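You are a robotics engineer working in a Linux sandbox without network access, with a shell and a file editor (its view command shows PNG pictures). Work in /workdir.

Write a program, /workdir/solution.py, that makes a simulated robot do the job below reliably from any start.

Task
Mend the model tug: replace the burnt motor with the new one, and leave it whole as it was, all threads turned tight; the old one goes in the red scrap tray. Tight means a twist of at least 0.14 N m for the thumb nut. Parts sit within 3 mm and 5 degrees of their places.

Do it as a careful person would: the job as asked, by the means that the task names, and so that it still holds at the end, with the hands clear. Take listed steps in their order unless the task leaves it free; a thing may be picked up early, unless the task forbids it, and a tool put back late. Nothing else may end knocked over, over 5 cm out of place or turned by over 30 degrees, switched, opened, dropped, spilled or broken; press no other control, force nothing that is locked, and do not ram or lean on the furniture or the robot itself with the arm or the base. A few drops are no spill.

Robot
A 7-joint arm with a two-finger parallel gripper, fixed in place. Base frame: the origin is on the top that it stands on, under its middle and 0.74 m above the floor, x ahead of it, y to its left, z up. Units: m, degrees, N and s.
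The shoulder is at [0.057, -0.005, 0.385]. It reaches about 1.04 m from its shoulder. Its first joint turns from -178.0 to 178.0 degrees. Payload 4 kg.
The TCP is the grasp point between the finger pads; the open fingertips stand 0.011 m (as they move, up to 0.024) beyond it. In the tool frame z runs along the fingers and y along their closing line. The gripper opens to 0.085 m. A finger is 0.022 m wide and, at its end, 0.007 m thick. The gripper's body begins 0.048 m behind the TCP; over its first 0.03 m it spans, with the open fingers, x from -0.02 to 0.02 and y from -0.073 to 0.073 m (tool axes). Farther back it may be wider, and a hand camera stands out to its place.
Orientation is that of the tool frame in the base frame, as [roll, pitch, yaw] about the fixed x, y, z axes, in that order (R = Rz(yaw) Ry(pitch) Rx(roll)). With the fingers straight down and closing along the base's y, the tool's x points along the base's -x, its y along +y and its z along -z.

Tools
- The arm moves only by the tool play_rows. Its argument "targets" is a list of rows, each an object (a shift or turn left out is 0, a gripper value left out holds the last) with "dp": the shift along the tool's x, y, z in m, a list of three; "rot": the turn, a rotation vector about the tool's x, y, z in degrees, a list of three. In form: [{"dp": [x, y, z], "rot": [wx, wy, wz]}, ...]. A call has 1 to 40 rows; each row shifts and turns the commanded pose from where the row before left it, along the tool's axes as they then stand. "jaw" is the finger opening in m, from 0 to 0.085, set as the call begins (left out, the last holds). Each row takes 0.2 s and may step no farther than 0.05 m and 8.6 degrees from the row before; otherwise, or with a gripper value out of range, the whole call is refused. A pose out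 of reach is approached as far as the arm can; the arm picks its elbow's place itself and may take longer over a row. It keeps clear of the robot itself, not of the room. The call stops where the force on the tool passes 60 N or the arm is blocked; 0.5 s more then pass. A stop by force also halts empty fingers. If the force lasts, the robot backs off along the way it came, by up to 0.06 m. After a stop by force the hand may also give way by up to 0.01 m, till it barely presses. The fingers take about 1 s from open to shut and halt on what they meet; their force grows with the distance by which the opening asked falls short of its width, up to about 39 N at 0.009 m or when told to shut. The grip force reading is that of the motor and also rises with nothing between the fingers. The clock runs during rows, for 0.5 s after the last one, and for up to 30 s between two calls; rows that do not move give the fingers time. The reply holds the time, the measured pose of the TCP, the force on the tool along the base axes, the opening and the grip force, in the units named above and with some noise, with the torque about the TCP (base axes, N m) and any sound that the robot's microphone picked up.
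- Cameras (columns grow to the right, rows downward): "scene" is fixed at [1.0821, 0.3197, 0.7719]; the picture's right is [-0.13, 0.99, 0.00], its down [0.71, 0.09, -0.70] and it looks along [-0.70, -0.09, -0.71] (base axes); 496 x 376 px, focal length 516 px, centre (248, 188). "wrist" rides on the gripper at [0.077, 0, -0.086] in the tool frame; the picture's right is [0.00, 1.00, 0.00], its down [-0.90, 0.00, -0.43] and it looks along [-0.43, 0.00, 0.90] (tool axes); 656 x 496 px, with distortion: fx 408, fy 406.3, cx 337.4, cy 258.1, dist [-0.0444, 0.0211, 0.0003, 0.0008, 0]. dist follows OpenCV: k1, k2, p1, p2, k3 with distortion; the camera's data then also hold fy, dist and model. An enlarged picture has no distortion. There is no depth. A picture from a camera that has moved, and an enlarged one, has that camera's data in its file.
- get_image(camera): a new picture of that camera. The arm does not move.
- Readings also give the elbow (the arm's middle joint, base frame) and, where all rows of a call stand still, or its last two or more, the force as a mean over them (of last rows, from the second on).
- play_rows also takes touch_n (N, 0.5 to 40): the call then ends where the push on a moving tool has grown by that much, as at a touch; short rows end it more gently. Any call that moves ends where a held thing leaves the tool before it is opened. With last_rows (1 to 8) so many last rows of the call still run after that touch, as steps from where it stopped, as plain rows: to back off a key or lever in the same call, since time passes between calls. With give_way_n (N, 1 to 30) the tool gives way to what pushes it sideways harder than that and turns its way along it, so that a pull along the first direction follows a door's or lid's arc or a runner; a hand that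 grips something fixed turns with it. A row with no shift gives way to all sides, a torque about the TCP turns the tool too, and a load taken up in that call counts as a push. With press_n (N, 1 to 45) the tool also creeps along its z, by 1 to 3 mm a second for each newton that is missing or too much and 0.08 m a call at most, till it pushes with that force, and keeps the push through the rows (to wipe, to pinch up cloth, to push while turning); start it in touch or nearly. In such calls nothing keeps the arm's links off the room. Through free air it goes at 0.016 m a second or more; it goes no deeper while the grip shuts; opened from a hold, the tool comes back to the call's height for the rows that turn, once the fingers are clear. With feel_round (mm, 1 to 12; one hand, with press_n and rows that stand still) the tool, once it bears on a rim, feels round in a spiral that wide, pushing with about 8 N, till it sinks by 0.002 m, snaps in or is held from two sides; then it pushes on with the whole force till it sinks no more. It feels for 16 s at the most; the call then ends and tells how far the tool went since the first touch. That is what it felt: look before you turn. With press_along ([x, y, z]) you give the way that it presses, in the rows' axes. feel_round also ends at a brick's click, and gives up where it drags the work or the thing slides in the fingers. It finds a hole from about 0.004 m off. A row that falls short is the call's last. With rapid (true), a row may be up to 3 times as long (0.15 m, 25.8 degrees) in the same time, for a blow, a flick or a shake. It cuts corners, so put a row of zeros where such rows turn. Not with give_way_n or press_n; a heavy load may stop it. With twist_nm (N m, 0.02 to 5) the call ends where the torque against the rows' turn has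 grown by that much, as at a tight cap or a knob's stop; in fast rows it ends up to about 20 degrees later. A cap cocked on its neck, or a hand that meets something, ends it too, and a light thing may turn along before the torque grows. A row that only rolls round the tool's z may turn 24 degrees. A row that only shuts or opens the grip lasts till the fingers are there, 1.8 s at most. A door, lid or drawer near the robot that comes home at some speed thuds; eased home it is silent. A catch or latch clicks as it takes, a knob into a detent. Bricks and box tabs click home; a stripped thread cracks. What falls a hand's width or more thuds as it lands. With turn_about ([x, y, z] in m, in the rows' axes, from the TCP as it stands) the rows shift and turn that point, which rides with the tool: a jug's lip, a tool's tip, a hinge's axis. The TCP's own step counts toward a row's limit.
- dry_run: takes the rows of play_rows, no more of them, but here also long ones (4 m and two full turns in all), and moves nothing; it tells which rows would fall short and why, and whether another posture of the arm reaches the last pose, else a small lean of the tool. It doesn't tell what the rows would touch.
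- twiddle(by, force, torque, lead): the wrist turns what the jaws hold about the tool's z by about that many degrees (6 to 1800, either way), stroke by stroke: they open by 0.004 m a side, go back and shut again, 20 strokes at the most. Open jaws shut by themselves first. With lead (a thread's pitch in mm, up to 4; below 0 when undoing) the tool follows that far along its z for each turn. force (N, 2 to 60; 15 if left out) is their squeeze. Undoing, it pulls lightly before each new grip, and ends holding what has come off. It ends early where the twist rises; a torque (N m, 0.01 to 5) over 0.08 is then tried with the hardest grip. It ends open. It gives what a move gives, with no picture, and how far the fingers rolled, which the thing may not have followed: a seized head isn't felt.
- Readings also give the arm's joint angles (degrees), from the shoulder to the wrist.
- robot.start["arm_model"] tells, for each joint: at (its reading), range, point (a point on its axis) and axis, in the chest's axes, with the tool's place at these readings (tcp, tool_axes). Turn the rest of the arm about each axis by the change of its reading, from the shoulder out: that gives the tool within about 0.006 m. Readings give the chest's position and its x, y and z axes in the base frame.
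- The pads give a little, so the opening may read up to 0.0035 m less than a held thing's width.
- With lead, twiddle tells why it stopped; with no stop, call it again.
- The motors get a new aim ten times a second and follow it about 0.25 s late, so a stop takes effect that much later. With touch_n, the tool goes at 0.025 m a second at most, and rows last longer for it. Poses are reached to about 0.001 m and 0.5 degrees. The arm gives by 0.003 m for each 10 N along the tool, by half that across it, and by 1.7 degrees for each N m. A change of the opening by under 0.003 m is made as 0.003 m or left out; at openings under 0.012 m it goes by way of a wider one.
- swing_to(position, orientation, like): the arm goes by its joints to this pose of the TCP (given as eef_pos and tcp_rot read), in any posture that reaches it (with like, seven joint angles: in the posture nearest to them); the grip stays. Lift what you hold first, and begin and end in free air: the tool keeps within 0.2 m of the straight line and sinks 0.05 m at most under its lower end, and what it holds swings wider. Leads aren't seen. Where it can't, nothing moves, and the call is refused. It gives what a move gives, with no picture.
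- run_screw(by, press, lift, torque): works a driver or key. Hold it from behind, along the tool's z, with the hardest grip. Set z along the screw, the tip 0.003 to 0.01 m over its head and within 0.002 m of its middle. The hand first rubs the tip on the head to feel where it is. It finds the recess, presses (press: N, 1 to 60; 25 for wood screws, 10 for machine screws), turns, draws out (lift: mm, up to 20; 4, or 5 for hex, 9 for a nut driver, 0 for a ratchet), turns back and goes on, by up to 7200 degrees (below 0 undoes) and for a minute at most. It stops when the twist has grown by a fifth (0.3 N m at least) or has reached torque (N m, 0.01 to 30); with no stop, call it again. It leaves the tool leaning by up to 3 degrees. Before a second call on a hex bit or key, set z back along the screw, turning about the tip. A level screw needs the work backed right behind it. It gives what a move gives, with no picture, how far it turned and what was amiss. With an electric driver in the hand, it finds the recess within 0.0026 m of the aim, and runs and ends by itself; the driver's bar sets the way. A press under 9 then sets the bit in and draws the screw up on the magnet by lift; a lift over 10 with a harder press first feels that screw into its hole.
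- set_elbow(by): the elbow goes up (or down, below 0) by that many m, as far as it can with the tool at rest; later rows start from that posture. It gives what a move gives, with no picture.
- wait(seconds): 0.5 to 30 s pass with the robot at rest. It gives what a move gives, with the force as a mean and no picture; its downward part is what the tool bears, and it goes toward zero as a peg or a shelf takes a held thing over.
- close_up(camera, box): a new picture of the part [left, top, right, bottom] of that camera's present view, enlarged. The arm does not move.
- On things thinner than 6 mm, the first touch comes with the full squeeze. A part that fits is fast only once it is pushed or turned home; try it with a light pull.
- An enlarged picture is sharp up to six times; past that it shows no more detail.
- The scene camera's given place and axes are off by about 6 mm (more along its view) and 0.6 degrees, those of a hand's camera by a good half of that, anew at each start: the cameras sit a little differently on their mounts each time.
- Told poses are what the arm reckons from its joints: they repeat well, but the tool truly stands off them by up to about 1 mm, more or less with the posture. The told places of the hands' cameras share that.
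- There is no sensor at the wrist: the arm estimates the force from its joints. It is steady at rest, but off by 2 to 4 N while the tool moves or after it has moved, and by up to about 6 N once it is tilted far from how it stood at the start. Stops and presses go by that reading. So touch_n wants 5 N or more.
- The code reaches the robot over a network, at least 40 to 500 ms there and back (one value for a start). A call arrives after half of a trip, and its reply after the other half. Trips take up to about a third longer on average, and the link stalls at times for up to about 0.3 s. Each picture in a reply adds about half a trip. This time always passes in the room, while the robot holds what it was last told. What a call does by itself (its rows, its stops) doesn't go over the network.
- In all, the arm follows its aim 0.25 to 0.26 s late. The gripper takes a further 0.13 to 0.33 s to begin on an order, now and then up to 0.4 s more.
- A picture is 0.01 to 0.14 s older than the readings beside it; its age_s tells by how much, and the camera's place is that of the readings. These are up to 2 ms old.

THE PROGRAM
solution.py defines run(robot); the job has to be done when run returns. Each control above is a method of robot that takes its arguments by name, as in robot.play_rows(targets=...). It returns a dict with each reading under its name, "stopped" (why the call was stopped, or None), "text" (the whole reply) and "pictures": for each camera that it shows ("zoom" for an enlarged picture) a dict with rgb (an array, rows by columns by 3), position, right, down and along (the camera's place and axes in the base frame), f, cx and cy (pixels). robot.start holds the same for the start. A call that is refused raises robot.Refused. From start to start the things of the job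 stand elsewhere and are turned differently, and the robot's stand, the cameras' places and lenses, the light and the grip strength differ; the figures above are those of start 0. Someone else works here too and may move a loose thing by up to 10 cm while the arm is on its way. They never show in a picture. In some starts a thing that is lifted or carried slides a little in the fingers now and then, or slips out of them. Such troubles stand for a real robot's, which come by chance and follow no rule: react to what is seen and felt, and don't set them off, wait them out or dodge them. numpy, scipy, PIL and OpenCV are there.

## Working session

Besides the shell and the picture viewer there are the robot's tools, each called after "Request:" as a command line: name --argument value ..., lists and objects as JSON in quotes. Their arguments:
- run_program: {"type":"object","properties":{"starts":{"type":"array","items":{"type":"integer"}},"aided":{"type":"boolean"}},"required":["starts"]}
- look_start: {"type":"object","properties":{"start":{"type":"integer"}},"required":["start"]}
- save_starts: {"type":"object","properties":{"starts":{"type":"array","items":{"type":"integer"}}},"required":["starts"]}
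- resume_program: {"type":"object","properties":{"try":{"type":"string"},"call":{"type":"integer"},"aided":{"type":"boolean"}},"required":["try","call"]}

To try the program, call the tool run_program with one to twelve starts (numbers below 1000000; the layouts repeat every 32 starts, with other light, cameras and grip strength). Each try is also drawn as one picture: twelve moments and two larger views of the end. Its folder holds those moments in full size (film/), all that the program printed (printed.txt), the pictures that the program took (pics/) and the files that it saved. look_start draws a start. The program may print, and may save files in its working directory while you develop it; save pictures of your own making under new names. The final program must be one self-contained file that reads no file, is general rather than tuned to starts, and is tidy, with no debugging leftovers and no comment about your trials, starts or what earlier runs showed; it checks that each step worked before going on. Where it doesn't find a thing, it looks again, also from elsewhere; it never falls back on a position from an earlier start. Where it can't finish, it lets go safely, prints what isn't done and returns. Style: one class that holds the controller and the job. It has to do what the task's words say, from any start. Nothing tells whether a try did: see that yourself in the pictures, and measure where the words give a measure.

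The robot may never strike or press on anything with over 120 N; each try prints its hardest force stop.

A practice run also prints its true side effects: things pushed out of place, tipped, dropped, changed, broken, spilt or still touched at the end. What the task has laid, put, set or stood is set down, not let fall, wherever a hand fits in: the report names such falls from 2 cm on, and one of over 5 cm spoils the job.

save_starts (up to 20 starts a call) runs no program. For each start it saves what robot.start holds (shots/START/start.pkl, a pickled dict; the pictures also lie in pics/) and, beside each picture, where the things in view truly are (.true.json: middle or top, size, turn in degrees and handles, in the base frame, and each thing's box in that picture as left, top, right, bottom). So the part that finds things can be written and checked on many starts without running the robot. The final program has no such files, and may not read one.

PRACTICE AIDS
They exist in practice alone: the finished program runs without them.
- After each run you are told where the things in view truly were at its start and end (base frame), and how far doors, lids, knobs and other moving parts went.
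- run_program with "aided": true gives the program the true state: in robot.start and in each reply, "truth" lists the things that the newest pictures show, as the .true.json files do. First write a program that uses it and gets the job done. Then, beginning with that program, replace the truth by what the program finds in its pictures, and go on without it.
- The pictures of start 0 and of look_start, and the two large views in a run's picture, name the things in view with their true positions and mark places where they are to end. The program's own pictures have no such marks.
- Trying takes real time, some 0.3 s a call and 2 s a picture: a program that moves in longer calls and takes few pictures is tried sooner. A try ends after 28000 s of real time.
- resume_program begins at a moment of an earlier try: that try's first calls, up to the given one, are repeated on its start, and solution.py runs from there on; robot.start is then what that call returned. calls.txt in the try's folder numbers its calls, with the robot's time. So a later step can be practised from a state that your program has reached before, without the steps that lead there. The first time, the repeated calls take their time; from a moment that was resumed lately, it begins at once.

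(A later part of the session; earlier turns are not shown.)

```bash
cd /workdir && cat src/c_*.py src/d_*.py
```

```text
# ---------------------------------------------------------------- pictures

def mat_colour(rgb):
    """Log colour of the green mat, by which all tints are judged."""
    logs = np.log(np.maximum(rgb[::4, ::4].reshape(-1, 3), 0) + 6)
    green = logs[(logs[:, 1] - logs[:, 0] > 0.18) & (logs[:, 1] > logs[:, 2]) & (logs[:, 1] > 3.8)]
    return np.median(green, 0) if len(green) > 0.03 * len(logs) else np.array([4.37, 4.67, 4.52])


def tint_likeness(view, colours):
    """How like each tint some colours are, from 0 to 1."""
    red, green, blue = np.moveaxis(np.log(colours + 6) - view.mat.astype(np.float32), -1, 0)
    return np.array([np.exp(-((red - green - r) ** 2 + (blue - green - b) ** 2) / (2 * wide ** 2))
                     * np.clip(0.5 + np.minimum(green - low, high - green) / 0.4, 0, 1)
                     for r, b, wide, low, high, _ in TINTS.values()])


def develop(picture, tool):
    """Turns a picture into a view: free of distortion, with the pose of its camera."""
    focal = np.array([picture["f"], picture.get("fy", picture["f"])])
    centre = np.array([picture["cx"], picture["cy"]]) - 0.5
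    rgb = picture["rgb"].astype(np.float32)
    if "dist" in picture:
        matrix = np.array([[focal[0], 0, centre[0]], [0, focal[1], centre[1]], [0, 0, 1]])
        maps = cv2.initUndistortRectifyMap(matrix, np.array(picture["dist"], float), None, matrix,
                                           rgb.shape[1::-1], cv2.CV_32FC1)
        rgb = cv2.remap(rgb, *maps, cv2.INTER_CUBIC, borderMode=cv2.BORDER_REPLICATE)
    told = np.eye(4)
    told[:3, :3] = Rotation.from_matrix(
        np.array([picture["right"], picture["down"], picture["along"]]).T).as_matrix()
    told[:3, 3] = picture["position"]
    return SimpleNamespace(rgb=cv2.GaussianBlur(np.clip(rgb, 0, 255), (0, 0), 0.7), focal=focal,
                           centre=centre, told=told, at=told, tool=tool, screens=[], mat=mat_colour(rgb), maps=None)


def project(view, points):
    local = carry(inverse(view.at), points)
    return local[..., :2] / np.maximum(local[..., 2:], 1e-3) * view.focal + view.centre


def in_frame(view, pixels, border):
    size = np.array(view.rgb.shape[1::-1])
    return ((pixels >= border) & (pixels < size - border)).all(-1)


def unblocked(view, points, shapes, border=4):
    """Tells which points are in the picture with none of some placed, swollen shapes in front of them."""
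    free = in_frame(view, project(view, points), border)
    for placed in shapes + view.screens:
        if free.any():
            free[free] = ~hidden(points[free], view.at[:3, 3], *placed)
    return free


def facing_edges(view, form, at):
    """Indices of the rim points of a shape that lie on an outline or a crease."""
    rays = unit(carry(inverse(at), view.at[:3, 3]) - form.rim)
    left, right = (rays * form.left).sum(1), (rays * form.right).sum(1)
    creased = form.sharp & (np.minimum(left, right) > 0.15)
    return np.flatnonzero(((left * right < 0) | creased) & (abs((rays * form.along).sum(1)) < 0.95))


def seen_edges(view, form, at, others):
    index = facing_edges(view, form, at)
    return index[unblocked(view, carry(at, form.rim[index]), [(form, at, -0.05 * MM)] + others)]


def expected_edges(view, form, at, index):
    """Pixels of some rim points, the normals there and the change of colour along these."""
    points = carry(at, form.rim[index])
    pixels = project(view, points)
    normals = unit(project(view, points + MM * form.along[index] @ at[:3, :3].T) - pixels)[:, ::-1] * [1, -1]
    rays = carry(inverse(at), view.at[:3, 3]) - form.rim[index]
    left, right = form.left[index], form.right[index]
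    sees_left, sees_right = ((rays * face).sum(1, keepdims=True) > 0 for face in (left, right))
    both = sees_left & sees_right
    inward = np.where(both, left - right, -left - right) @ at[:3, :3].T
    key = form.left_key[index] * sees_left + form.right_key[index] * sees_right * np.where(both, -1, 1)
    side = ((project(view, points + MM * inward) - pixels) * normals).sum(1, keepdims=True)
    return pixels, normals, unit(key) * np.sign(side)


def match_edges(view, pixels, normals, keys, reach):
    """Looks across each expected edge for the real one: its offset in pixels and its strength."""
    steps = np.arange(-reach - 2, reach + 3)
    lines = pixels[:, None] + steps[:, None] * normals[:, None]
    sideways = normals[:, None, ::-1] * [1, -1]
    colours = sum(cv2.remap(view.rgb, (lines + k * sideways).astype(np.float32), None,
                            cv2.INTER_LINEAR, borderMode=cv2.BORDER_REPLICATE) for k in (-1.5, 0, 1.5)) / 3
    change = (colours[:, 2:] - colours[:, :-2]) / 2
    slope = np.linalg.norm(change, axis=2)
    before, here, after = slope[:, :-2], slope[:, 1:-1], slope[:, 2:]
    agrees = np.clip(1 + 4 * (unit(change[:, 1:-1]) * keys[:, None]).sum(2), 0.05, 1)
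    strength = here ** 2 / (here ** 2 + 16) * agrees * (here >= np.maximum(before, after))
    worth = strength * here / (here + 6) * np.exp(-0.5 * (steps[2:-2] / reach) ** 2)
    chosen = np.arange(len(pixels)), worth.argmax(1)
    before, here, after = before[chosen], here[chosen], after[chosen]
    fine = 0.5 * (before - after) / np.minimum(before - 2 * here + after, -1e-6)
    return steps[2:-2][chosen[1]] + np.clip(fine, -0.5, 0.5), strength[chosen]


def edge_equations(view, form, at, index, reach):
    """Misfit of a shape's edges (px), its weights, the points and the misfit's gradients there."""
    points = carry(at, form.rim[index])
    pixels, normals, keys = expected_edges(view, form, at, index)
    offset, strength = match_edges(view, pixels, normals, keys, reach)
    local = carry(inverse(view.at), points)
    across = normals * view.focal / local[:, 2:]
    gradient = np.c_[across, -(across * local[:, :2]).sum(1) / local[:, 2]] @ view.at[:3, :3].T
    weight = form.weight[index] * strength / (1 + (offset / (0.5 * reach)) ** 2) ** 2
    return offset, weight, points, gradient


def levers(points, gradient, frame):
    """How the misfits change with small shifts and turns along a frame's axes."""
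    return np.c_[gradient @ frame[:3, :3], np.cross(points - frame[:3, 3], gradient) @ frame[:3, :3]]


def fit(views, form, at, others, slack, reaches, axes=np.eye(4)):
    """Moves a shape till its edges lie on those in the views.

    slack tells how far it may be off along and about the axes (mm, degrees);
    reaches are the distances in pixels within which edges are sought, round by round.
    """
    firmness = 1 / (np.r_[np.multiply(slack[:3], MM), np.radians(slack[3:])] + 1e-7) ** 2
    moved = np.zeros(6)
    for reach in reaches:
        shown = [(view, seen_edges(view, form, at, others)) for view in views]
        for _ in range(3):
            frame = axes.copy()
            frame[:3, 3] = at[:3, 3]
            matrix, pull = np.diag(firmness), -firmness * moved
            for view, index in shown:
                if len(index):
                    offset, weight, points, gradient = edge_equations(view, form, at, index, reach)
                    lever = levers(points, gradient, frame)
                    matrix += (lever.T * weight) @ lever
                    pull += (lever.T * weight) @ offset
            step = np.linalg.solve(matrix, pull)
            moved += step
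            at = frame @ nudge(step) @ inverse(frame) @ at
    return at


def seen_skin(view, form, at, others):
    rays = unit(carry(inverse(at), view.at[:3, 3]) - form.skin)
    index = np.flatnonzero((rays * form.outward).sum(1) > 0.25)
    return index[unblocked(view, carry(at, form.skin[index]), [(form, at, -0.05 * MM)] + others)]


def likeness(view, form, at, others):
    """How well a shape at a pose explains a view (0 to 1), and what share of it is in sight."""
    edges = seen_edges(view, form, at, others)
    skin = seen_skin(view, form, at, others)
    if len(edges) < 12 or len(skin) < 3:
        return 0.0, 0.0
    offset, strength = match_edges(view, *expected_edges(view, form, at, edges), 3)
    grain = max(1.0, 0.3 * MM * view.focal[0] / distance(view.at, at))
    outline = np.average(strength * np.exp(-0.5 * (offset / grain) ** 2), weights=form.weight[edges])
    u, v = np.round(project(view, carry(at, form.skin[skin]))).astype(int).T
    tints = form.tints[skin]
    marks = tint_likeness(view, view.rgb[v, u])[tints, np.arange(len(skin))]
    kinds, counts = np.unique(tints, return_counts=True)
    colour = np.exp(np.average([np.log(marks[tints == kind].mean() + 0.02) for kind in kinds],
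                               weights=np.minimum(counts, 8)))
    share = form.weight[edges].sum() / form.weight[facing_edges(view, form, at)].sum()
    return outline ** 0.65 * colour ** 0.35, share


def search_maps(view):
    """Blurred maps of the tints and of edges in eight directions."""
    if view.maps is None:
        dx, dy = (cv2.Sobel(view.rgb, cv2.CV_32F, *order) / 8 for order in ((1, 0), (0, 1)))
        xx, xy, yy = (dx * dx).sum(2), (dx * dy).sum(2), (dy * dy).sum(2)
        angle, strength = np.arctan2(2 * xy, xx - yy), (xx + yy) / (xx + yy + 40)
        edges = [cv2.dilate(strength * np.clip(np.cos(angle - k * np.pi / 4), 0, 1) ** 2, np.ones((3, 3)))
                 for k in range(8)]
        view.maps = np.array([cv2.GaussianBlur(layer.astype(np.float32), (0, 0), 1.2)
                              for layer in [*tint_likeness(view, view.rgb), *edges]])
    return view.maps


def sweep(view, form, at, others, radius, stride=2.5):
    """Slides a shape over the level, by up to radius, to where it suits a view best: (worth, pose)."""
    edges = seen_edges(view, form, at, others)
    skin = seen_skin(view, form, at, others)
    if len(edges) < 12 or len(skin) < 3:
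        return 0.0, at
    edges, skin = edges[::1 + len(edges) // 150], skin[::1 + len(skin) // 200]
    pixels, normals, _ = expected_edges(view, form, at, edges)
    directions = np.round(np.arctan2(normals[:, 1], normals[:, 0]) / (np.pi / 8)).astype(int) % 8
    pixels = np.r_[pixels, project(view, carry(at, form.skin[skin]))]
    layers = np.r_[len(TINTS) + directions, form.tints[skin]]
    weights = np.r_[form.weight[edges] / form.weight[edges].sum(), np.full(len(skin), 0.6 / len(skin))]
    line = np.arange(-radius, radius, stride * distance(view.at, at) / view.focal[0])
    shifts = np.array([(x, y, 0) for x in line for y in line if x * x + y * y <= radius ** 2])
    slides = project(view, at[:3, 3] + shifts) - project(view, at[:3, 3])
    maps = search_maps(view)
    u, v = (np.clip(np.round(pixels[:, k] + slides[:, k, None]).astype(int), 0, maps.shape[2 - k] - 1)
            for k in (0, 1))
    worth = maps[layers, v, u] @ weights
    return worth.max(), shifted(at, shifts[worth.argmax()])


def on_level(view, pixel, height):
    ray = view.at[:3, :3] @ np.r_[(np.array(pixel) - view.centre) / view.focal, 1]
    return view.at[:3, 3] + ray * (height - view.at[2, 3]) / min(ray[2], -0.05)


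def patches(view, tint, size, count, allowed=1.0):
    """The pixels at the hearts of the clearest patches of a tint, about size pixels across."""
    layer = search_maps(view)[list(TINTS).index(tint)]
    strength = (cv2.GaussianBlur(layer * allowed, (0, 0), max(1, size / 5))
                - 0.6 * cv2.GaussianBlur(layer * allowed, (0, 0), min(size, 40)))
    found = []
    while len(found) < count and strength.max() > 0.04:
        found.append(cv2.minMaxLoc(strength)[3])
        cv2.circle(strength, found[-1], int(size) + 1, 0, -1)
    return found


def cover(view, shapes):
    """Mask of the pixels that some placed shapes take up."""
    mask = np.zeros(view.rgb.shape[:2], np.uint8)
    for form, at, _ in shapes:
        for corners in form.corners:
            pixels = np.clip(project(view, carry(at, corners)), -1e4, 1e4).astype(np.int32)
            cv2.fillConvexPoly(mask, cv2.convexHull(pixels), 1)
    return cv2.dilate(mask, np.ones((5, 5), np.uint8)) > 0


def find_tug(view, *hints):
    """The whole tug in a view from afar, where some poses hint at it or anywhere: (likeness, pose)."""
    form = whole_tug(8, box(-200, 200, -110, 110, 0, 10, "mat", seen=False))
    size = 0.03 * view.focal[0] / view.at[2, 3]
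    guesses = []
    for pixel in patches(view, "wood", size, 4) + patches(view, "brass", size / 2, 2):
        x, y, _ = on_level(view, pixel, DECK_TOP)
        guesses += [sweep(view, form, pose(x, y, yaw=yaw), [], 0.12, 5) for yaw in range(0, 360, 12)]
    found = []
    for _, at in [sweep(view, form, hint, [], 0.04) for hint in hints] + ranked(guesses)[:6]:
        at = best(sweep(view, form, turned(at, yaw), [], 0.015) for yaw in range(-8, 9, 2))[1]
        at = fit([view], form, at, [], (8, 8, 8, 0.5, 0.5, 3), (6, 5, 4, 3, 2))
        found.append((likeness(view, form, at, [])[0], pose(*at[:2, 3], yaw=bearing(at[:3, 0]))))
    return best(found)


def calibrate(views, at):
    """Finds how the hand camera sits on its mount, from views of the whole tug from several sides.

    Returns the camera's correction, the tug's pose and the misfit that is left (px).
    """
    def unpack(x):
        return nudge(x[:6] * [MM, MM, MM, 0.002, 0.002, 0.002]), at @ pose(x[6] * MM, x[7] * MM, yaw=x[8])

    def misfit(x):
        mount, placed = unpack(x)
        parts = [x[:6] * 0.5]
        for view, points, pixels, normals in sightings:
            view.at = view.told @ mount
            parts.append(((project(view, carry(placed, points)) - pixels) * normals).sum(1))
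        return np.concatenate(parts)

    form, guess = whole_tug(4), np.zeros(9)
    for heights, radius in (((-7, -2.5, 2.5, 7), 0.014), ((-2, 0, 2), 0.005)):
        sightings = []
        for view in views:
            starts = [sweep(view, form, raised(unpack(guess)[1], z * MM), [], radius)[1] for z in heights]
            fits = [fit([view], form, start, [], (5, 5, 5, 0.5, 0.5, 2), (8, 6, 4, 3, 2, 2)) for start in starts]
            seen = max(fits, key=lambda seen: likeness(view, form, seen, [])[0])
            index = seen_edges(view, form, seen, [])
            sightings.append((view, form.rim[index], *expected_edges(view, form, seen, index)[:2]))
        guess = least_squares(misfit, guess).x
    return *unpack(guess), np.sqrt(np.mean(misfit(guess) ** 2))


# ---------------------------------------------------------------- finding things

SURE = 0.45
IN_PLACE = (1, 1, 0, 0, 0, 2)
ON_LEVEL = (5, 5, 0, 0, 0, 8)
ASKEW = (5, 5, 4, 8, 8, 8)
BETWEEN_PADS = (5, 1, 5, 1, 8, 1)
WIDE = (3, 2, 1.5, 1, 0.7, 0.4)
LEVELS = (MAT_TOP, 0.0, TRAY_FLOOR, DECK_TOP, 0.075, 0.095, 0.103, 0.109)


def blockers(world, name):
    return [(PARTS[other].form, at, 0.5 * MM) for other, at in world.items() if other != name]


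@cache
def ways_to_lie(name):
    thing, ways = PARTS[name], []
    for rest, yaw in product(thing.rests, range(0, 360, 15)):
        way = pose(yaw=yaw) @ rest
        if all(abs(way @ twin - other).max() > 0.05 for other in ways for twin in thing.twins):
            ways.append(way)
    return ways


def height_range(name, at):
    heights = carry(at, PARTS[name].form.outer)[:, 2]
    return heights.min(), heights.max()


def tipped(name, at):
    """Angle by which a thing is off standing the right way up."""
    return min(lean(at @ twin) for twin in PARTS[name].twins)


def mismatch(name, at, place):
    """Distance and angle between a thing and a place, whichever twin of it suits best."""
    if PARTS[name].twins is ROUND:
        return distance(at, place), lean(inverse(place) @ at)
    return distance(at, place), min(turn_between(at @ twin, place) for twin in PARTS[name].twins)


def laid_flat(name, at):
    """The nearest pose in which a thing lies on one of its faces, and the angle to it."""
    thing = PARTS[name]
    ups = [at[:3, :3] @ twin[:3, :3] @ rest[2, :3] for rest in thing.rests for twin in thing.twins]
    up = max(ups, key=lambda axis: axis[2])
    return spun(at, leant(up, UP)), lean(leant(up, UP))


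def roof_levels(world):
    """The height of the deckhouse's upper face, if it is known."""
    walls = PARTS["deckhouse"].form.corners[0]
    return tuple(carry(at, walls)[:, 2].max() for name, at in world.items() if name == "deckhouse")


def borne(world, name, point, level, radius):
    """Tells whether there is something to stand on at this level, within a radius of a point."""
    shapes = [(form, at) for form, at, _ in blockers(world, name)]
    if level <= MAT_TOP:
        return all(clearance(np.array([[*point[:2], level + 4 * MM]]), *placed)[0] > 0 for placed in shapes)
    below = np.c_[np.r_[[point[:2]], circle(radius, *point[:2], 8)], np.full(9, level - MM)]
    return any(clearance(below, *placed).min() < 0.3 * MM for placed in shapes)


def buried(name, at, shapes):
    """Tells whether a thing at a pose would reach into any of some placed shapes."""
    points = carry(at, PARTS[name].form.outer)
    return any(clearance(points, form, place).min() < -3 * MM for form, place, *_ in shapes)


def refit(views, name, at, world, slack, sizes=(2, 1.2, 0.7, 0.4), axes=np.eye(4)):
    """Fits a thing from a guess at its pose, seeking edges within sizes (mm): (likeness, pose)."""
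    form, others = PARTS[name].form, blockers(world, name)
    scale = MM * views[0].focal[0] / distance(views[0].at, at)
    fitted = fit(views, form, at, others, slack, [max(2, round(size * scale)) for size in sizes], axes)
    if PARTS[name].twins is ROUND:
        spin = inverse(fitted) @ at
        fitted = fitted @ pose(yaw=np.degrees(np.arctan2(spin[1, 0] - spin[0, 1], spin[0, 0] + spin[1, 1])))
    marks = np.array([likeness(view, form, fitted, others) for view in views])
    return marks[:, 0] @ marks[:, 1] / max(marks[:, 1].sum(), 0.2), fitted


def in_sight(view, name, world):
    """What share of a thing a view should show."""
    return likeness(view, PARTS[name].form, world[name], blockers(world, name))[1]


def settle(views, name, at, world):
    """Fits a thing askew, and flat on each level that may bear it; the best: (likeness, pose)."""
    form = PARTS[name].form
    score, free = refit(views, name, at, world, ASKEW, WIDE)
    propped = any(gap(form, free, other, other_at, 4 * MM) < 4 * MM for other, other_at, _ in blockers(world, name))
    found = [(score - (0.07 if propped else 0.2), free)]
    flat, angle = laid_flat(name, free)
    ray = flat[:3, 3] - views[0].at[:3, 3]
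    for level in LEVELS + roof_levels(world):
        drop = resting(form, flat, level)[2, 3] - flat[2, 3]
        if angle < 15 and abs(drop) < 8 * MM and borne(world, name, flat[:3, 3], level, 0.3 * max(form.high)):
            score, placed = refit(views, name, shifted(flat, ray * drop / ray[2]), world, ON_LEVEL)
            found.append((score - 0.03 * (level == 0), placed))
    return best(found)


def credit(views, name, score, at, world):
    """Marks a fit down if the thing would be mostly out of sight, upset or inside another: (likeness, pose)."""
    others = blockers(world, name)
    share = np.mean([likeness(view, PARTS[name].form, at, others)[1] for view in views])
    return score * min(1.0, share / 0.5) * (not buried(name, at, others)) - 0.04 * (tipped(name, at) > 45), at


def shake(views, name, score, at, world):
    """Fits a thing that may lean on something from tilted guesses, as long as these do better: (likeness, pose)."""
    for _ in range(4 if score > 0.2 and PARTS[name].pinches else 0):
        ray = unit(at[:3, 3] - views[0].at[:3, 3])
        starts = [shifted(spun(at, leant(UP, unit(np.r_[side, 1]))), ray * depth)
                  for side, depth in product(circle(0.35, corners=6), (-0.01, 0.01))]
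        fits = [refit(views, name, start, world, (8, 8, 8, 15, 15, 15), (6, 4) + WIDE) for start in starts]
        other = best(credit(views, name, *found, world) for found in fits)
        if other[0] < score + 0.08:
            break
        score, at = other[0] - 0.07, other[1]
    return score, at


def fallen(views, name, last, world):
    """Fits a thing that has come down on whatever lies under a pose: (likeness, pose)."""
    form, others = PARTS[name].form, blockers(world, name)
    while height_range(name, last)[0] > MAT_TOP and not buried(name, last, others):
        last = raised(last, -2 * MM)
    at = best(sweep(views[0], form, turned(last, yaw), others, 0.04) for yaw in range(-24, 25, 6))[1]
    return credit(views, name, *shake(views, name, *settle(views, name, at, world), world), world)


def boss_right(views, name, at, world):
    """A nut's pose, turned over if the views show its boss on the other side.

    Against the nut's face the boss shows only faintly, so a pose in which it points at the camera is favoured.
    """
    def worth(way):
        facing = np.mean([unit(way[:3, 3] - view.at[:3, 3]) @ way[:3, 2] for view in views])
        return refit(views, name, way, world, ASKEW, WIDE)[0] + 0.045 * facing

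    over = at @ pose(z=4.3 * MM, roll=180)
    return settle(views, name, over, world)[1] if worth(over) > worth(at) + 0.01 else at


def right_way_round(views, name, at, world):
    """Of the poses that give a thing the same outline, the one that suits its details and what sits on it."""
    def worth(way):
        seats = {other: way @ seat for other, (parent, seat) in SEATS.items() if parent == name and other not in world}
        seen = {other: seat for other, seat in seats.items()
                if refit(views, other, seat, world | {name: way}, IN_PLACE)[0] > SURE}
        return len(seen) + refit(views, name, way, world | seen, IN_PLACE)[0] + 0.005 * np.allclose(way, at)

    if name in STUDS:
        return boss_right(views, name, at, world)
    return max((at @ turn for turn in PARTS[name].turns), key=worth)


def track(view, name, at, world):
    """Fits a thing that should be about where it was: (likeness, pose)."""
    thing, others = PARTS[name], blockers(world, name)
    slid = best(sweep(view, thing.form, turned(at, yaw), others, 0.015)
                for yaw in ((0,) if thing.twins is ROUND else range(-12, 13, 3)))[1]
    found = [refit([view], name, start, world, ON_LEVEL, WIDE) for start in (at, slid)]
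    at = best(found)[1]
    if thing.pinches:
        score, other = settle([view], name, at, world)
        return best(found + [(score - 0.02, other)])
    # One edge of a rail is easily taken for the other.
    return best(found + [refit([view], name, shifted(at, (x, y, 0)), world, ON_LEVEL)
                         for x, y in circle(3 * MM, corners=6)])


def track_held(view, name, at, world):
    """Fits a thing between the pads, where it may have slid: (likeness, pose)."""
    stayed = refit([view], name, at, world, (0, 0.3, 0, 0, 0, 0.3), axes=view.tool)
    starts = [shifted(at, view.tool[:3, :3] @ (x * MM, 0, z * MM))
              for x, z in ((0, 0), (2.5, 2), (5, 5), (-2.5, -2), (-5, -4), (0, 8))]
    score, slid = best(refit([view], name, start, world, BETWEEN_PADS, WIDE, view.tool) for start in starts)
    return best([stayed, (score - 0.03, slid)])


def seek(views, name, world, area):
    """Looks for a thing lying any way on any level, mostly on a placed shape: all (likeness, pose)."""
    view, thing, others = views[0], PARTS[name], blockers(world, name)
    span = np.sort(thing.form.high - thing.form.low)
    size = span[1] * view.focal[0] / view.at[2, 3]
    clear = ~cover(view, view.screens)
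    likely, taken = cover(view, [(*area, 0)]), cover(view, others)
    pixels = [pixel for cue in thing.cues for allowed in (likely & ~taken, likely & taken, ~likely)
              for pixel in patches(view, cue, size, 3, (clear & allowed).astype(np.float32))]
    guesses = []
    for pixel, level in product(pixels, (MAT_TOP, DECK_TOP, 0.1, *roof_levels(world)) if thing.pinches else [MAT_TOP]):
        if borne(world, name, on_level(view, pixel, level + span[0] / 2), level, span[1] / 2):
            for way in ways_to_lie(name):
                lying = resting(thing.form, way, level)
                start = shifted(lying, on_level(view, pixel, level + span[0] / 2) * (1, 1, 0))
                worth, at = sweep(view, thing.form, start, others, 0.5 * span[2] + 0.006, max(2.0, size / 20))
                guesses.append((worth - 0.02 * (tipped(name, at) > 45), at))
    found, tried = [], []
    for worth, at in ranked(guesses):
        near = [other for other in tried if distance(at, other) < 0.03]
        alike = [other for other in near if distance(at, other) < 0.008 and turn_between(at, other) < 20]
        if len(tried) < 14 and len(near) < 4 and not alike and worth > 0.4 and not buried(name, at, others):
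            tried.append(at)
            at = refit([view], name, at, world, ON_LEVEL, (4, 3, 2))[1]
            score, at = settle(views, name, at, world) if thing.pinches else track(view, name, at, world)
            found.append(credit(views, name, score, at, world))
    return found
```

```bash
cd /workdir && cat src/e_*.py; sed -n 1,330p src/f_*.py
```

```text
# ---------------------------------------------------------------- planning

SHOULDER = np.array([0.06, 0.0, 0.385])
WRIST_BEHIND_TCP = 0.3095
HAND_CAMERA = np.array([0.077, 0.0, -0.086])
MAST = np.array([-0.03, 0.167, 0.0])
ROBOT_STAND = shape([prism(circle(115, corners=16), 0, 63), box(-115, 124, -130, 225, 62, 105),
                     prism(circle(70, 60, 0, 8), 105, 450), prism(circle(45, *MAST[:2] / MM, 8), 105, 700)], 12)
# The way from behind the robot's mast to its front, with the hand drawn in over the shoulder: the tool's distance
# from the shoulder, its height over it and the joint angles.
ROUND_THE_MAST = [(0.2, -0.005, [165, -13, 0, 123, 0, 70, 90]), (0.06, 0.155, [165, -34, 0, 102, 0, 111, 90]),
                  (0.06, 0.155, [60, -34, 0, 102, 0, 111, 90]), (0.2, -0.005, [60, -13, 0, 123, 0, 70, 90])]
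# The repair board that the tug stands on, the table, and the room that the hand leaves to the leaflet.
BOARD = shape([box(-380, 380, -210, 150, 0, 10)], 50)
TABLE = shape([box(-900, 900, -900, 900, -50, 0)], 100)
LEAFLET = shape([prism([(160, 0), (420, 0), (420, 275), (352, 275)], -300, 360, at=ALONG_X)], 30)
CELL = 0.01
CELLS = np.array([[(x * CELL, y * CELL, MAT_TOP) for x in range(-36, 37)] for y in range(-24, 25)])
SEARCH_GRID = np.array([(x * CELL, y * CELL, 0.02) for x in range(-45, 46, 5) for y in range(-25, 16, 5)])
SLANTS = np.array([pose(pitch=tilt) for tilt in np.unique(np.outer((1, -1), (0, 8, 16, 24, 32, 39, 45, 51, 58, 64)))])


def twist(tools):
    """Heading of tools that point more or less down."""
    return np.degrees(np.arctan2(tools[..., 1, 0] + tools[..., 0, 1], tools[..., 0, 0] - tools[..., 1, 1]))


def wrist(tools):
    return tools[..., :3, 3] - WRIST_BEHIND_TCP * tools[..., :3, 2] - SHOULDER


def last_joint(tools):
    """About the angle at which the arm's last joint stands for these tool poses."""
    return wrap(twist(tools) - bearing(wrist(tools)))


def strain(tools, steepest):
    """Cost of tool poses, in degrees of tilt; infinite where the arm can't get there or lift the hand from there."""
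    tilt = np.degrees(np.arccos(np.clip(-tools[..., 2, 2], -1, 1)))
    place, roll = wrist(tools), abs(last_joint(tools))
    far, near = (np.linalg.norm(np.maximum(place, (-1, -1, low)), axis=-1) for low in (-1, 0))
    cost = (tilt + 2 * np.maximum(tilt - 46, 0) + 0.1 * roll + np.maximum(roll - 150, 0)
            + 500 * (np.maximum(0.28 - near, 0) + np.maximum(far - 0.69, 0)))
    return np.where((tilt <= steepest) & (near > 0.25) & (far < 0.72), cost, np.inf)


def lowest_tip(tools, width):
    """Height of the lowest corner of the fingertips."""
    return (tools[..., 2, 3] + tip_reach(width) * tools[..., 2, 2] - 0.011 * abs(tools[..., 2, 0])
            - (width / 2 + 0.0073) * abs(tools[..., 2, 1]))


def between(start, target, joint, count):
    """Poses on the way round the arm's foot to a target; the last joint, now at joint, stays in its range."""
    joint = joint + wrap(last_joint(start) - joint)
    turn = last_joint(target) - joint + wrap(bearing(wrist(target)) - bearing(wrist(start)))
    a, b = shifted(start, -SHOULDER), shifted(target, -SHOULDER)
    swing = wrap(bearing(b[:3, 3]) - bearing(a[:3, 3]))
    way = []
    for share in np.arange(1, count + 1) / count:
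        mixed = (1 - share) * pose(yaw=swing * share) @ a + share * pose(yaw=swing * (share - 1)) @ b
        at = leant(-UP, unit(mixed[:3, 2])) @ pose(roll=180, yaw=twist(start) + turn * share)
        way.append(shifted(at, SHOULDER + mixed[:3, 3]))
    return way


def alike(tools, other):
    return (abs(tools - other) < (0.3, 0.3, 0.3, 0.01)).all((-2, -1))


def rows_along(start, path, step, turn):
    """Rows that lead through some poses, in steps of at most so many metres and degrees."""
    rows = []
    for target in path:
        change = inverse(start) @ target
        shift, spin = change[:3, 3], Rotation.from_matrix(change[:3, :3]).as_rotvec()
        count = int(max(np.linalg.norm(shift) / step, np.degrees(np.linalg.norm(spin)) / turn)) + 1
        rows += [{"dp": Rotation.from_rotvec(-spin * k / count).apply(shift / count).tolist(),
                  "rot": np.degrees(spin / count).tolist()} for k in range(count)]
        start = target
    return rows


def grips_for(name, at):
    """All ways to pinch a thing where it lies, each with the tool's pose in the thing's frame."""
    thing, floor, grips = PARTS[name], height_range(name, at)[0], []
    signs = (1,) if thing.twins is ROUND else (1, -1)
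    for (axis, width, centre, bites, cost), twin, sign in product(thing.pinches, thing.twins, signs):
        across = sign * (np.cross(UP, at[:3, 0]) if axis is None else (at @ twin)[:3, axis])
        if np.linalg.norm(across[:2]) < 0.66:
            continue
        across, middle = unit(across), carry(at @ twin, np.multiply(centre, MM))
        down = unit(across * across[2] - UP)
        upright = np.eye(4)
        upright[:3] = np.c_[np.cross(across, down), across, down, middle]
        for slanted, bite, aside in product(upright @ SLANTS, bites, (0, 5, -5)):
            tool = shifted(slanted, slanted[:3, :3] @ (aside * MM, 0, bite * MM - tip_reach(width * MM)))
            spared = max(0.0, floor + 1.3 * MM - lowest_tip(tool, width * MM))
            left, off_centre = bite + spared * tool[2, 2] / MM, abs(aside + spared * tool[2, 0] / MM)
            if left > -1 and off_centre < 10:
                grips.append(SimpleNamespace(at=inverse(at) @ raised(tool, spared), twin=twin, width=width * MM,
                                             cost=cost + 3 * (bites[0] - left) + off_centre))
    return grips


def placing_costs(name, poses, grips, tools, rolls, seated):
    """For each pose and grip: the cost of setting a thing down so, and how far the fingers keep it off the ground."""
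    floors = np.array([[height_range(name, at)[0]] for at in poses])
    drops = np.maximum(floors + 1.2 * MM - lowest_tip(tools, np.array([grip.width for grip in grips])), 0)
    costs = 4000 * drops + strain(tools, 30 if seated else 66) + 0.1 * abs(last_joint(tools) - rolls)
    return np.where(drops < (0.002 if seated else 0.006), costs, np.inf), drops


def presses_for(name, at):
    """Tool poses at which the lowest edge of the shut fingertips bears on top of a thing, the easiest first."""
    form = PARTS[name].form
    tops = carry(at, form.skin)[form.outward @ at[2, :3] > 0.7]
    tops = tops[tops[:, 2] > tops[:, 2].max(initial=0) - 4 * MM]
    tools, costs = [], []
    for top, tilt, yaw in product(tops[::1 + len(tops) // 40], (0, 15, 30, 45), range(0, 360, 30)):
        tools.append(pose(*top, 0, tilt, yaw) @ pose(roll=180) @ pose(-0.011 * (tilt > 0), 0, -tip_reach(0)))
        costs.append(strain(tools[-1], 66) + 4000 * np.linalg.norm((top - at[:3, 3])[:2]))
    return [tools[index] for index in np.argsort(costs) if np.isfinite(costs[index])]


def mat_in_view(view, points):
    """Tells which points are seen to be bare mat."""
    pixels = project(view, points)
    inside = in_frame(view, pixels, 4)
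    u, v = np.round(pixels[inside]).astype(int).T
    inside[inside] = tint_likeness(view, view.rgb[v, u])[0] > 0.5
    return inside


def footprint(name, at, origin, size):
    """Mask of the board's cells that a thing covers; origin is the cell of the board's origin."""
    mask = np.zeros(size, np.uint8)
    cells = carry(at, PARTS[name].form.outer)[:, :2] / CELL + origin
    return cv2.fillConvexPoly(mask, cv2.convexHull(np.round(cells).astype(np.int32)), 1)


def free_spots(name, at, ways, world, board, bare):
    """Places on the bare mat for a thing to lie in some ways, clear of all else: (cost, pose)."""
    def want_of_room(blocked, wanted):
        room = CELL * cv2.distanceTransform((blocked == 0).astype(np.uint8), cv2.DIST_L2, 5)
        return np.where(blocked, 1e6, 1000 * np.maximum(wanted - room, 0))

    crowding = want_of_room(~bare, 0.025) + sum(
        want_of_room(footprint(other, inverse(board) @ place, -CELLS[0, 0, :2] / CELL, bare.shape),
                     0.05 if other == "hull" else 0.065) for other, place in world.items())
    points = carry(board, CELLS)
    trouble = (100 * np.linalg.norm(points[..., :2] - at[:2, 3], axis=-1)
               + 500 * np.maximum(abs(np.linalg.norm((points - SHOULDER)[..., :2], axis=-1) - 0.48) - 0.15, 0))
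    spots = []
    for way in ways:
        costs = trouble + cv2.dilate(crowding, footprint(name, way, (9, 9), (19, 19)))
        for _ in range(4):
            cost, _, cell, _ = cv2.minMaxLoc(costs)
            cv2.circle(costs, cell, 8, 1e6, -1)
            if cost < 1e6:
                place = resting(PARTS[name].form, board @ shifted(way, CELLS[cell[1], cell[0]]), MAT_TOP)
                askance = abs(wrap(bearing(place[:3, 0]) - bearing(place[:3, 3] - SHOULDER)))
                spots.append((cost + 3 * tipped(name, way) + 0.12 * askance * (PARTS[name].twins is not ROUND), place))
    return spots


# ---------------------------------------------------------------- the robot and its job

RETREAT = 0.07
PITCH = 1.0 * MM
THREAD = 6.0 * MM
STROKE = 315
NUT_WIDTH, NUT_OPENING = 21 * MM, 33 * MM
# Heights over its seat (mm) at which a part is lined up; the last is just clear of what it goes onto.
STATIONS = {"deckhouse": (60, 13), "wheelhouse": (22, 12), "funnel": (23, 13), "clamp": (32, 22),
            "new motor": (25, 15), "fore nut": (18, 8), "aft nut": (18, 8)}
# Half the length, half the width and the range of heights of the room on top of a thing.
DECKS = {"hull": (0.14, 0.05, 0.06, 0.2), "deckhouse": (0.064, 0.029, 0.025, 0.055)}
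DECK_BERTHS = {"fore nut": pose(0.086, 0, 0.079), "aft nut": pose(-0.086, 0, 0.079)}


class TugMender:
    """Keeps track of where every thing is, moves the arm and does the job.

    InterruptedError tells of a mishap after which a step is tried again;
    any other error ends the job.
    """

    def __init__(self, robot):
        self.robot = robot
        self.world = {}
        self.missing = {}
        self.held, self.load, self.width = None, {}, 0.0
        self.mount, self.board = np.eye(4), None
        self.bare = np.zeros(CELLS.shape[:2], bool)
        self.fixtures, self.keep_out = [(ROBOT_STAND, np.eye(4))], []
        self.shunned, self.cramped, self.sides = [], False, [0, 130, -130]
        self.note(robot.start)
        self.aim = self.tool

    # ------------------------------------------------------------ the job

    def run(self):
        steps = [("find the tug, the tray and the new motor", self.survey),
                 ("take the deckhouse off", lambda: self.move_deckhouse("aside")),
                 ("take the fore nut off", lambda: self.bring("fore nut", "aside")),
                 ("take the aft nut off", lambda: self.bring("aft nut", "aside")),
                 ("take the clamp off", lambda: self.bring("clamp", "aside")),
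                 ("lay the burnt motor in the tray", lambda: self.bring("burnt motor", "tray")),
                 ("put the new motor in", lambda: self.bring("new motor", "seat")),
                 ("put the clamp back", lambda: self.bring("clamp", "seat")),
                 ("screw the fore nut on", lambda: self.screw_on("fore nut")),
                 ("screw the aft nut on", lambda: self.screw_on("aft nut")),
                 ("tighten the nuts", self.tighten_nuts),
                 ("put the deckhouse back", lambda: self.move_deckhouse("seat"))]
        for index, (_, step) in enumerate(steps):
            try:
                self.insist(step, 4)
            except Exception as reason:
                print(f"Stopped: {reason}. Not done:", "; ".join(words for words, _ in steps[index:]))
                break
        else:
            print("The tug is mended.")
        self.stand_clear()

    def insist(self, step, times):
        """Tries a step till it passes without a mishap."""
        for _ in range(times):
            try:
                self.find_missing()
                return step()
            except InterruptedError as mishap:
                print(f"Trying again: {mishap}.")
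        raise RuntimeError("the same step failed too often")

    def survey(self):
        """Finds the tug, sets the hand camera right by it and finds the tray and the new motor."""
        scene, tug = self.spot_tug()
        self.board = tug
        self.world = {"hull": tug}
        for name, (parent, seat) in SEATS.items():
            if name != "new motor":
                self.world[name] = self.world[parent] @ seat
        self.pass_mast()
        self.unwind()
        self.travel(tug @ pose(z=0.32, roll=180), 0.085)
        views = [self.look()]
        score, closer = find_tug(views[0], tug)
        if score < 0.4:
            raise InterruptedError("the tug is not where it seemed to be")
        for yaw in (-80, 80, 0):
            self.travel(closer @ pose(z=0.215, roll=180, yaw=yaw))
            views.append(self.look())
        mount, exact, misfit = calibrate(views, closer)
        if misfit > 1.2:
            raise InterruptedError("the views of the tug don't agree")
        self.mount, self.board = mount, exact
        self.relocate("hull", exact)
        self.fixtures += [(BOARD, exact), (TABLE, exact)]
        self.keep_out = [(LEAFLET, exact)]
        self.bare = np.any([mat_in_view(view, carry(exact, CELLS)) for view in views], 0)
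        scene.at = exact @ inverse(tug) @ scene.at
        for name in ("tray", "new motor"):
            at = best(guess for view in (scene, views[0]) for guess in self.sightings([view], name, (BOARD, exact)))[1]
            self.missing[name] = (exact if at is None else at, {})

    def spot_tug(self):
        """A view from afar and the tug's pose in it; the arm swings aside to give other views."""
        for swing in (0, 50, -100, 150, -200):
            if swing:
                self.travel(shifted(pose(yaw=swing) @ shifted(self.aim, -SHOULDER), SHOULDER))
            for camera in ("scene", "wrist"):
                view = self.look(camera)
                score, tug = find_tug(view)
                if score > 0.6:
                    return view, tug
        raise RuntimeError("the tug is nowhere to be seen")

    def move_deckhouse(self, where):
        self.bring("deckhouse", where)
        for name in ("wheelhouse", "funnel"):
            self.bring(name, "seat")

    def stand_clear(self):
        """Sets down what is held and lifts the open hand away."""
        try:
            if self.held:
                self.put(self.held, *self.plan(self.held, None)[1:])
        except Exception as mishap:
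            print(f"Setting down on the spot: {mishap}.")
        try:
            if self.held:
                self.lower(at_height(self.aim, MAT_TOP), (8,))
                self.let_go(self.width + 0.012)
            self.move([at_height(self.aim, max(0.26, self.aim[2, 3]))])
        except (InterruptedError, self.robot.Refused) as mishap:
            print(f"The hand may not be clear: {mishap}.")

    # ------------------------------------------------------------ bringing things to their places

    def bring(self, name, where):
        """Gets a thing to its seat, into the tray, aside or apart from the rest, by way of other grips if need be."""
        failures, clearings = 0, 0
        for _ in range(14):
            try:
                if not self.held:
                    self.find_missing()
                    if self.is_at(name, where):
                        return
                    if self.on_stud(name):
                        self.unscrew(name)
                stuck = self.held and (self.missing or failures > 1)
                move = self.plan(name, None if stuck else where)
                if move:
                    if not self.held:
                        self.pick(name, move[0])
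                    self.put(name, *move[1:])
                    if stuck:
                        self.lose(name)
                elif where == "apart":
                    return
                elif not self.drag(name):
                    clearings += 1
                    if clearings > 3:
                        break
                    self.make_way(name)
                failures = 0
            except InterruptedError as mishap:
                failures = failures + 1 if self.held else 0
                print(f"Trying again: {mishap}.")
        raise RuntimeError(f"the {name} would not go to its place")

    def is_at(self, name, where):
        at = self.world[name]
        if where == "tray":
            inside = carry(inverse(self.world["tray"]) @ at, PARTS[name].form.outer)
            return (abs(inside[:, :2]) < (0.058, 0.043)).all() and inside[:, 2].min() < TRAY_FLOOR + 0.004
        if where == "aside":
            berthed = name in DECK_BERTHS and distance(at, self.world["hull"] @ DECK_BERTHS[name]) < 0.012
            return tipped(name, at) < 3 and (berthed or height_range(name, at)[0] < MAT_TOP + 0.002)
        if where == "apart":
            return all(gap(PARTS[name].form, at, PARTS[other].form, place, 0.04) >= 0.04
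                       for other, place in self.obstacles(name).items() if PARTS[other].pinches)
        if name in STUDS:
            return self.on_stud(name)
        off, angle = mismatch(name, at, self.seat_of(name))
        return off < 2.2 * MM and angle < 3.5

    def on_stud(self, name):
        if name not in STUDS:
            return False
        at = inverse(self.seat_of(name)) @ self.world[name]
        return np.linalg.norm(at[:2, 3]) < 3 * MM and abs(at[2, 3] - THREAD / 2) < THREAD and lean(at) < 15

    def seat_of(self, name):
        parent, seat = SEATS[name]
        return self.world[parent] @ seat

    def places(self, name, at, where):
        """Where a thing may be put from a pose: (cost, the thing that it is put on or None, pose on that)."""
        thing = PARTS[name]
        ways = [turn @ rest for rest in thing.rests if round(lean(rest)) % 90 == 0 for turn in ROUND]
        if where == "seat":
            parent, seat = SEATS[name]
            return [(0, parent, raised(seat, THREAD * (name in STUDS)) @ twin) for twin in thing.twins]
        if where == "tray":
            return [(abs(x) + tipped(name, way) / 2, "tray", resting(thing.form, pose(x * MM) @ way, TRAY_FLOOR))
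                    for way in ways for x in (0, -15, 15) if abs(way[2, 0]) < 0.5]
        if where == "aside" and name in DECK_BERTHS and at[2, 3] > DECK_TOP:
            return [(0, "hull", DECK_BERTHS[name] @ twin) for twin in thing.twins]
        steepest = {"aside": 1, "apart": 1, "more upright": tipped(name, at) - 40, "mat": 181}[where]
        ways = [way for way in ways if tipped(name, way) < steepest]
        spots = free_spots(name, at, ways, self.obstacles(name), self.board, self.bare)
        return [(cost, None, spot) for cost, spot in spots]

    def plan(self, name, where):
        """The easiest move that the arm can make: (grip, the thing to put it on, pose on that), or None.

        It leads to the goal, or else to a spot on the mat with a way on; what is held may go to any spot.
        """
        self.unwind()
        for goals in [(where, None), ("mat", where)] * bool(where) + [("mat", None)] * bool(self.held):
            move = self.easiest_move(name, self.things()[name], self.held and self.grip(), *goals, ask_arm=True)
            if move:
                return move
        if self.held:
            raise RuntimeError(f"there is no room to set the {name} down")
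        return None

    def easiest_move(self, name, at, hold, where, then=None, ask_arm=False):
        """The easiest move for which the hand has room, from a pose and any grip or a given hold, or None.

        If a later goal is named, the thing has to get on to that from its place, or at least be set more upright.
        """
        places = self.places(name, at, where)
        grips = [hold] if hold else grips_for(name, at) if places else []
        if not (places and grips):
            return None
        poses = np.array([self.placed(parent, place) for _, parent, place in places])
        starts = np.array([at @ grip.at for grip in grips])
        ends = poses[:, None] @ np.array([inverse(grip.twin) @ grip.at for grip in grips])
        rolls = self.roll_now() if hold else last_joint(starts)
        costs, drops = placing_costs(name, poses, grips, ends, rolls, where == "seat")
        costs += np.add.outer([cost for cost, *_ in places], [grip.cost for grip in grips])
        costs += 0 if hold else strain(starts, 66) + self.aversion(starts)
        can_pick = cache(lambda index: hold or self.access(name, at, grips[index], slanting=True))
        can_stay = cache(lambda goal: where == "seat" or self.fits(name, poses[goal]))
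        leads_on = cache(lambda goal: not then or any(self.easiest_move(name, poses[goal], None, later)
                                                      for later in (then, "more upright")))
        left, dead_ends, refusals = np.isfinite(costs), np.zeros(len(poses), bool), 0
        pairs = (divmod(flat, len(grips)) for flat in np.argsort(costs, None)[:left.sum()])
        for goal, index in islice(((goal, index) for goal, index in pairs
                                   if left[goal, index] and can_pick(index) and can_stay(goal)), 2000):
            grip, (_, parent, place) = grips[index], places[goal]
            if refusals > 25 or not self.access(name, poses[goal] @ inverse(grip.twin), grip, drops[goal, index]):
                continue
            if not leads_on(goal):
                dead_ends[goal], same_face = True, poses[:, 2, :3] @ poses[goal, 2, :3] > 0.9
                left[dead_ends | same_face & (dead_ends[same_face].sum() >= 40)] = False
            elif not ask_arm or self.reaches([starts[index]] * (not hold) + [ends[goal, index]]):
                return grip, parent, place @ inverse(grip.twin)
            else:
                end_too_far = hold or self.reaches([starts[index]])
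                left &= ~(alike(ends, ends[goal, index]) if end_too_far else alike(starts, starts[index]))
                refusals += 1
        return None

    def grip(self):
        return SimpleNamespace(at=inverse(self.load[self.held]), twin=np.eye(4), width=self.width, cost=0.0)

    def placed(self, parent, place):
        return self.world[parent] @ place if parent else place

    def aversion(self, tools):
        """Extra cost of grips like those that have failed."""
        failures = sum(alike(tools, other) for other in self.shunned)
        return np.where(failures < 3, 15 * failures, np.inf)

    def access(self, name, at, grip, drop=0.0, slanting=False):
        """How the hand gets to a thing at a pose and away: (its opening, the way out), or None.

        The way out is straight up or else, if it may be slanting, back along the fingers or flatter still.
        """
        others = self.obstacles(name)
        things = others | {other: at @ place for other, place in self.group(name).items()}
        tool = raised(at @ grip.at, drop)
        if not self.has_room([(hand_shapes(round(grip.width / MM))[1], tool)], others, MM):
            return None
        for way in [UP] + [-tool[:3, 2], unit(-tool[:3, 2] * (1, 1, 0.3))] * slanting:
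            shifts = [way * share * RETREAT for share in (0, 0.15, 0.35, 0.65, 1)]
            shifts += [shifts[-1] + UP * height for height in (0.04, 0.08) if way is not UP]
            load = [(PARTS[name].form, shifted(at, shift)) for shift in shifts[2:]]
            if at[2, 3] > DECK_TOP or self.riders(name) or self.has_room(load, others, 2 * MM, wary=False):
                for opening in np.minimum(grip.width + np.array([0.016, 0.008]), 0.085):
                    hand = hand_shapes(round(opening / MM))[1]
                    if self.has_room([(hand, shifted(tool, shift)) for shift in shifts], things, MM):
                        return opening, way
        return None

    def fits(self, name, at):
        return self.has_room([(PARTS[name].form, raised(at, 3 * MM))], self.obstacles(name), 2 * MM, wary=False)

    def obstacles(self, name):
        """All that is in the way of a thing; what is missing may still be where it was."""
        things = self.world | {other: last @ place for last, group in self.missing.values()
                               for other, place in group.items()}
        return {other: at for other, at in things.items() if other not in self.group(name)}

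    def has_room(self, shapes, things, margin, wary=True):
        obstacles = [(PARTS[name].form, at) for name, at in things.items()] + self.fixtures + self.keep_out * wary
        return all(gap(*placed, *obstacle, margin) >= margin for placed in shapes for obstacle in obstacles)

    def reaches(self, tools):
        """Asks the arm whether it gets to some poses in turn, each from above."""
        path, joint = [self.aim], self.joint
        for tool in tools:
            path += between(path[-1], raised(tool, 0.08), joint, 6) + [tool, raised(tool, 0.08)]
            joint = last_joint(tool)
        try:
            return "would fall short" not in self.robot.dry_run(targets=rows_along(self.aim, path[1:], 1.0, 170))
        except self.robot.Refused:
            return False

    def pick(self, name, grip):
        """Grips a thing and draws it out of where it sits."""
        planned = self.world[name] @ grip.at
        opening, way = self.access(name, self.world[name], grip, slanting=True)
        hover = way * (self.headroom(name, planned, grip.width) if way is UP else RETREAT)
        self.shunned.append(planned)
        self.travel(shifted(planned, hover), opening)
        view = self.look()
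        if name in self.riders("hull"):
            self.follow("hull", view)
        self.follow(name, view)
```

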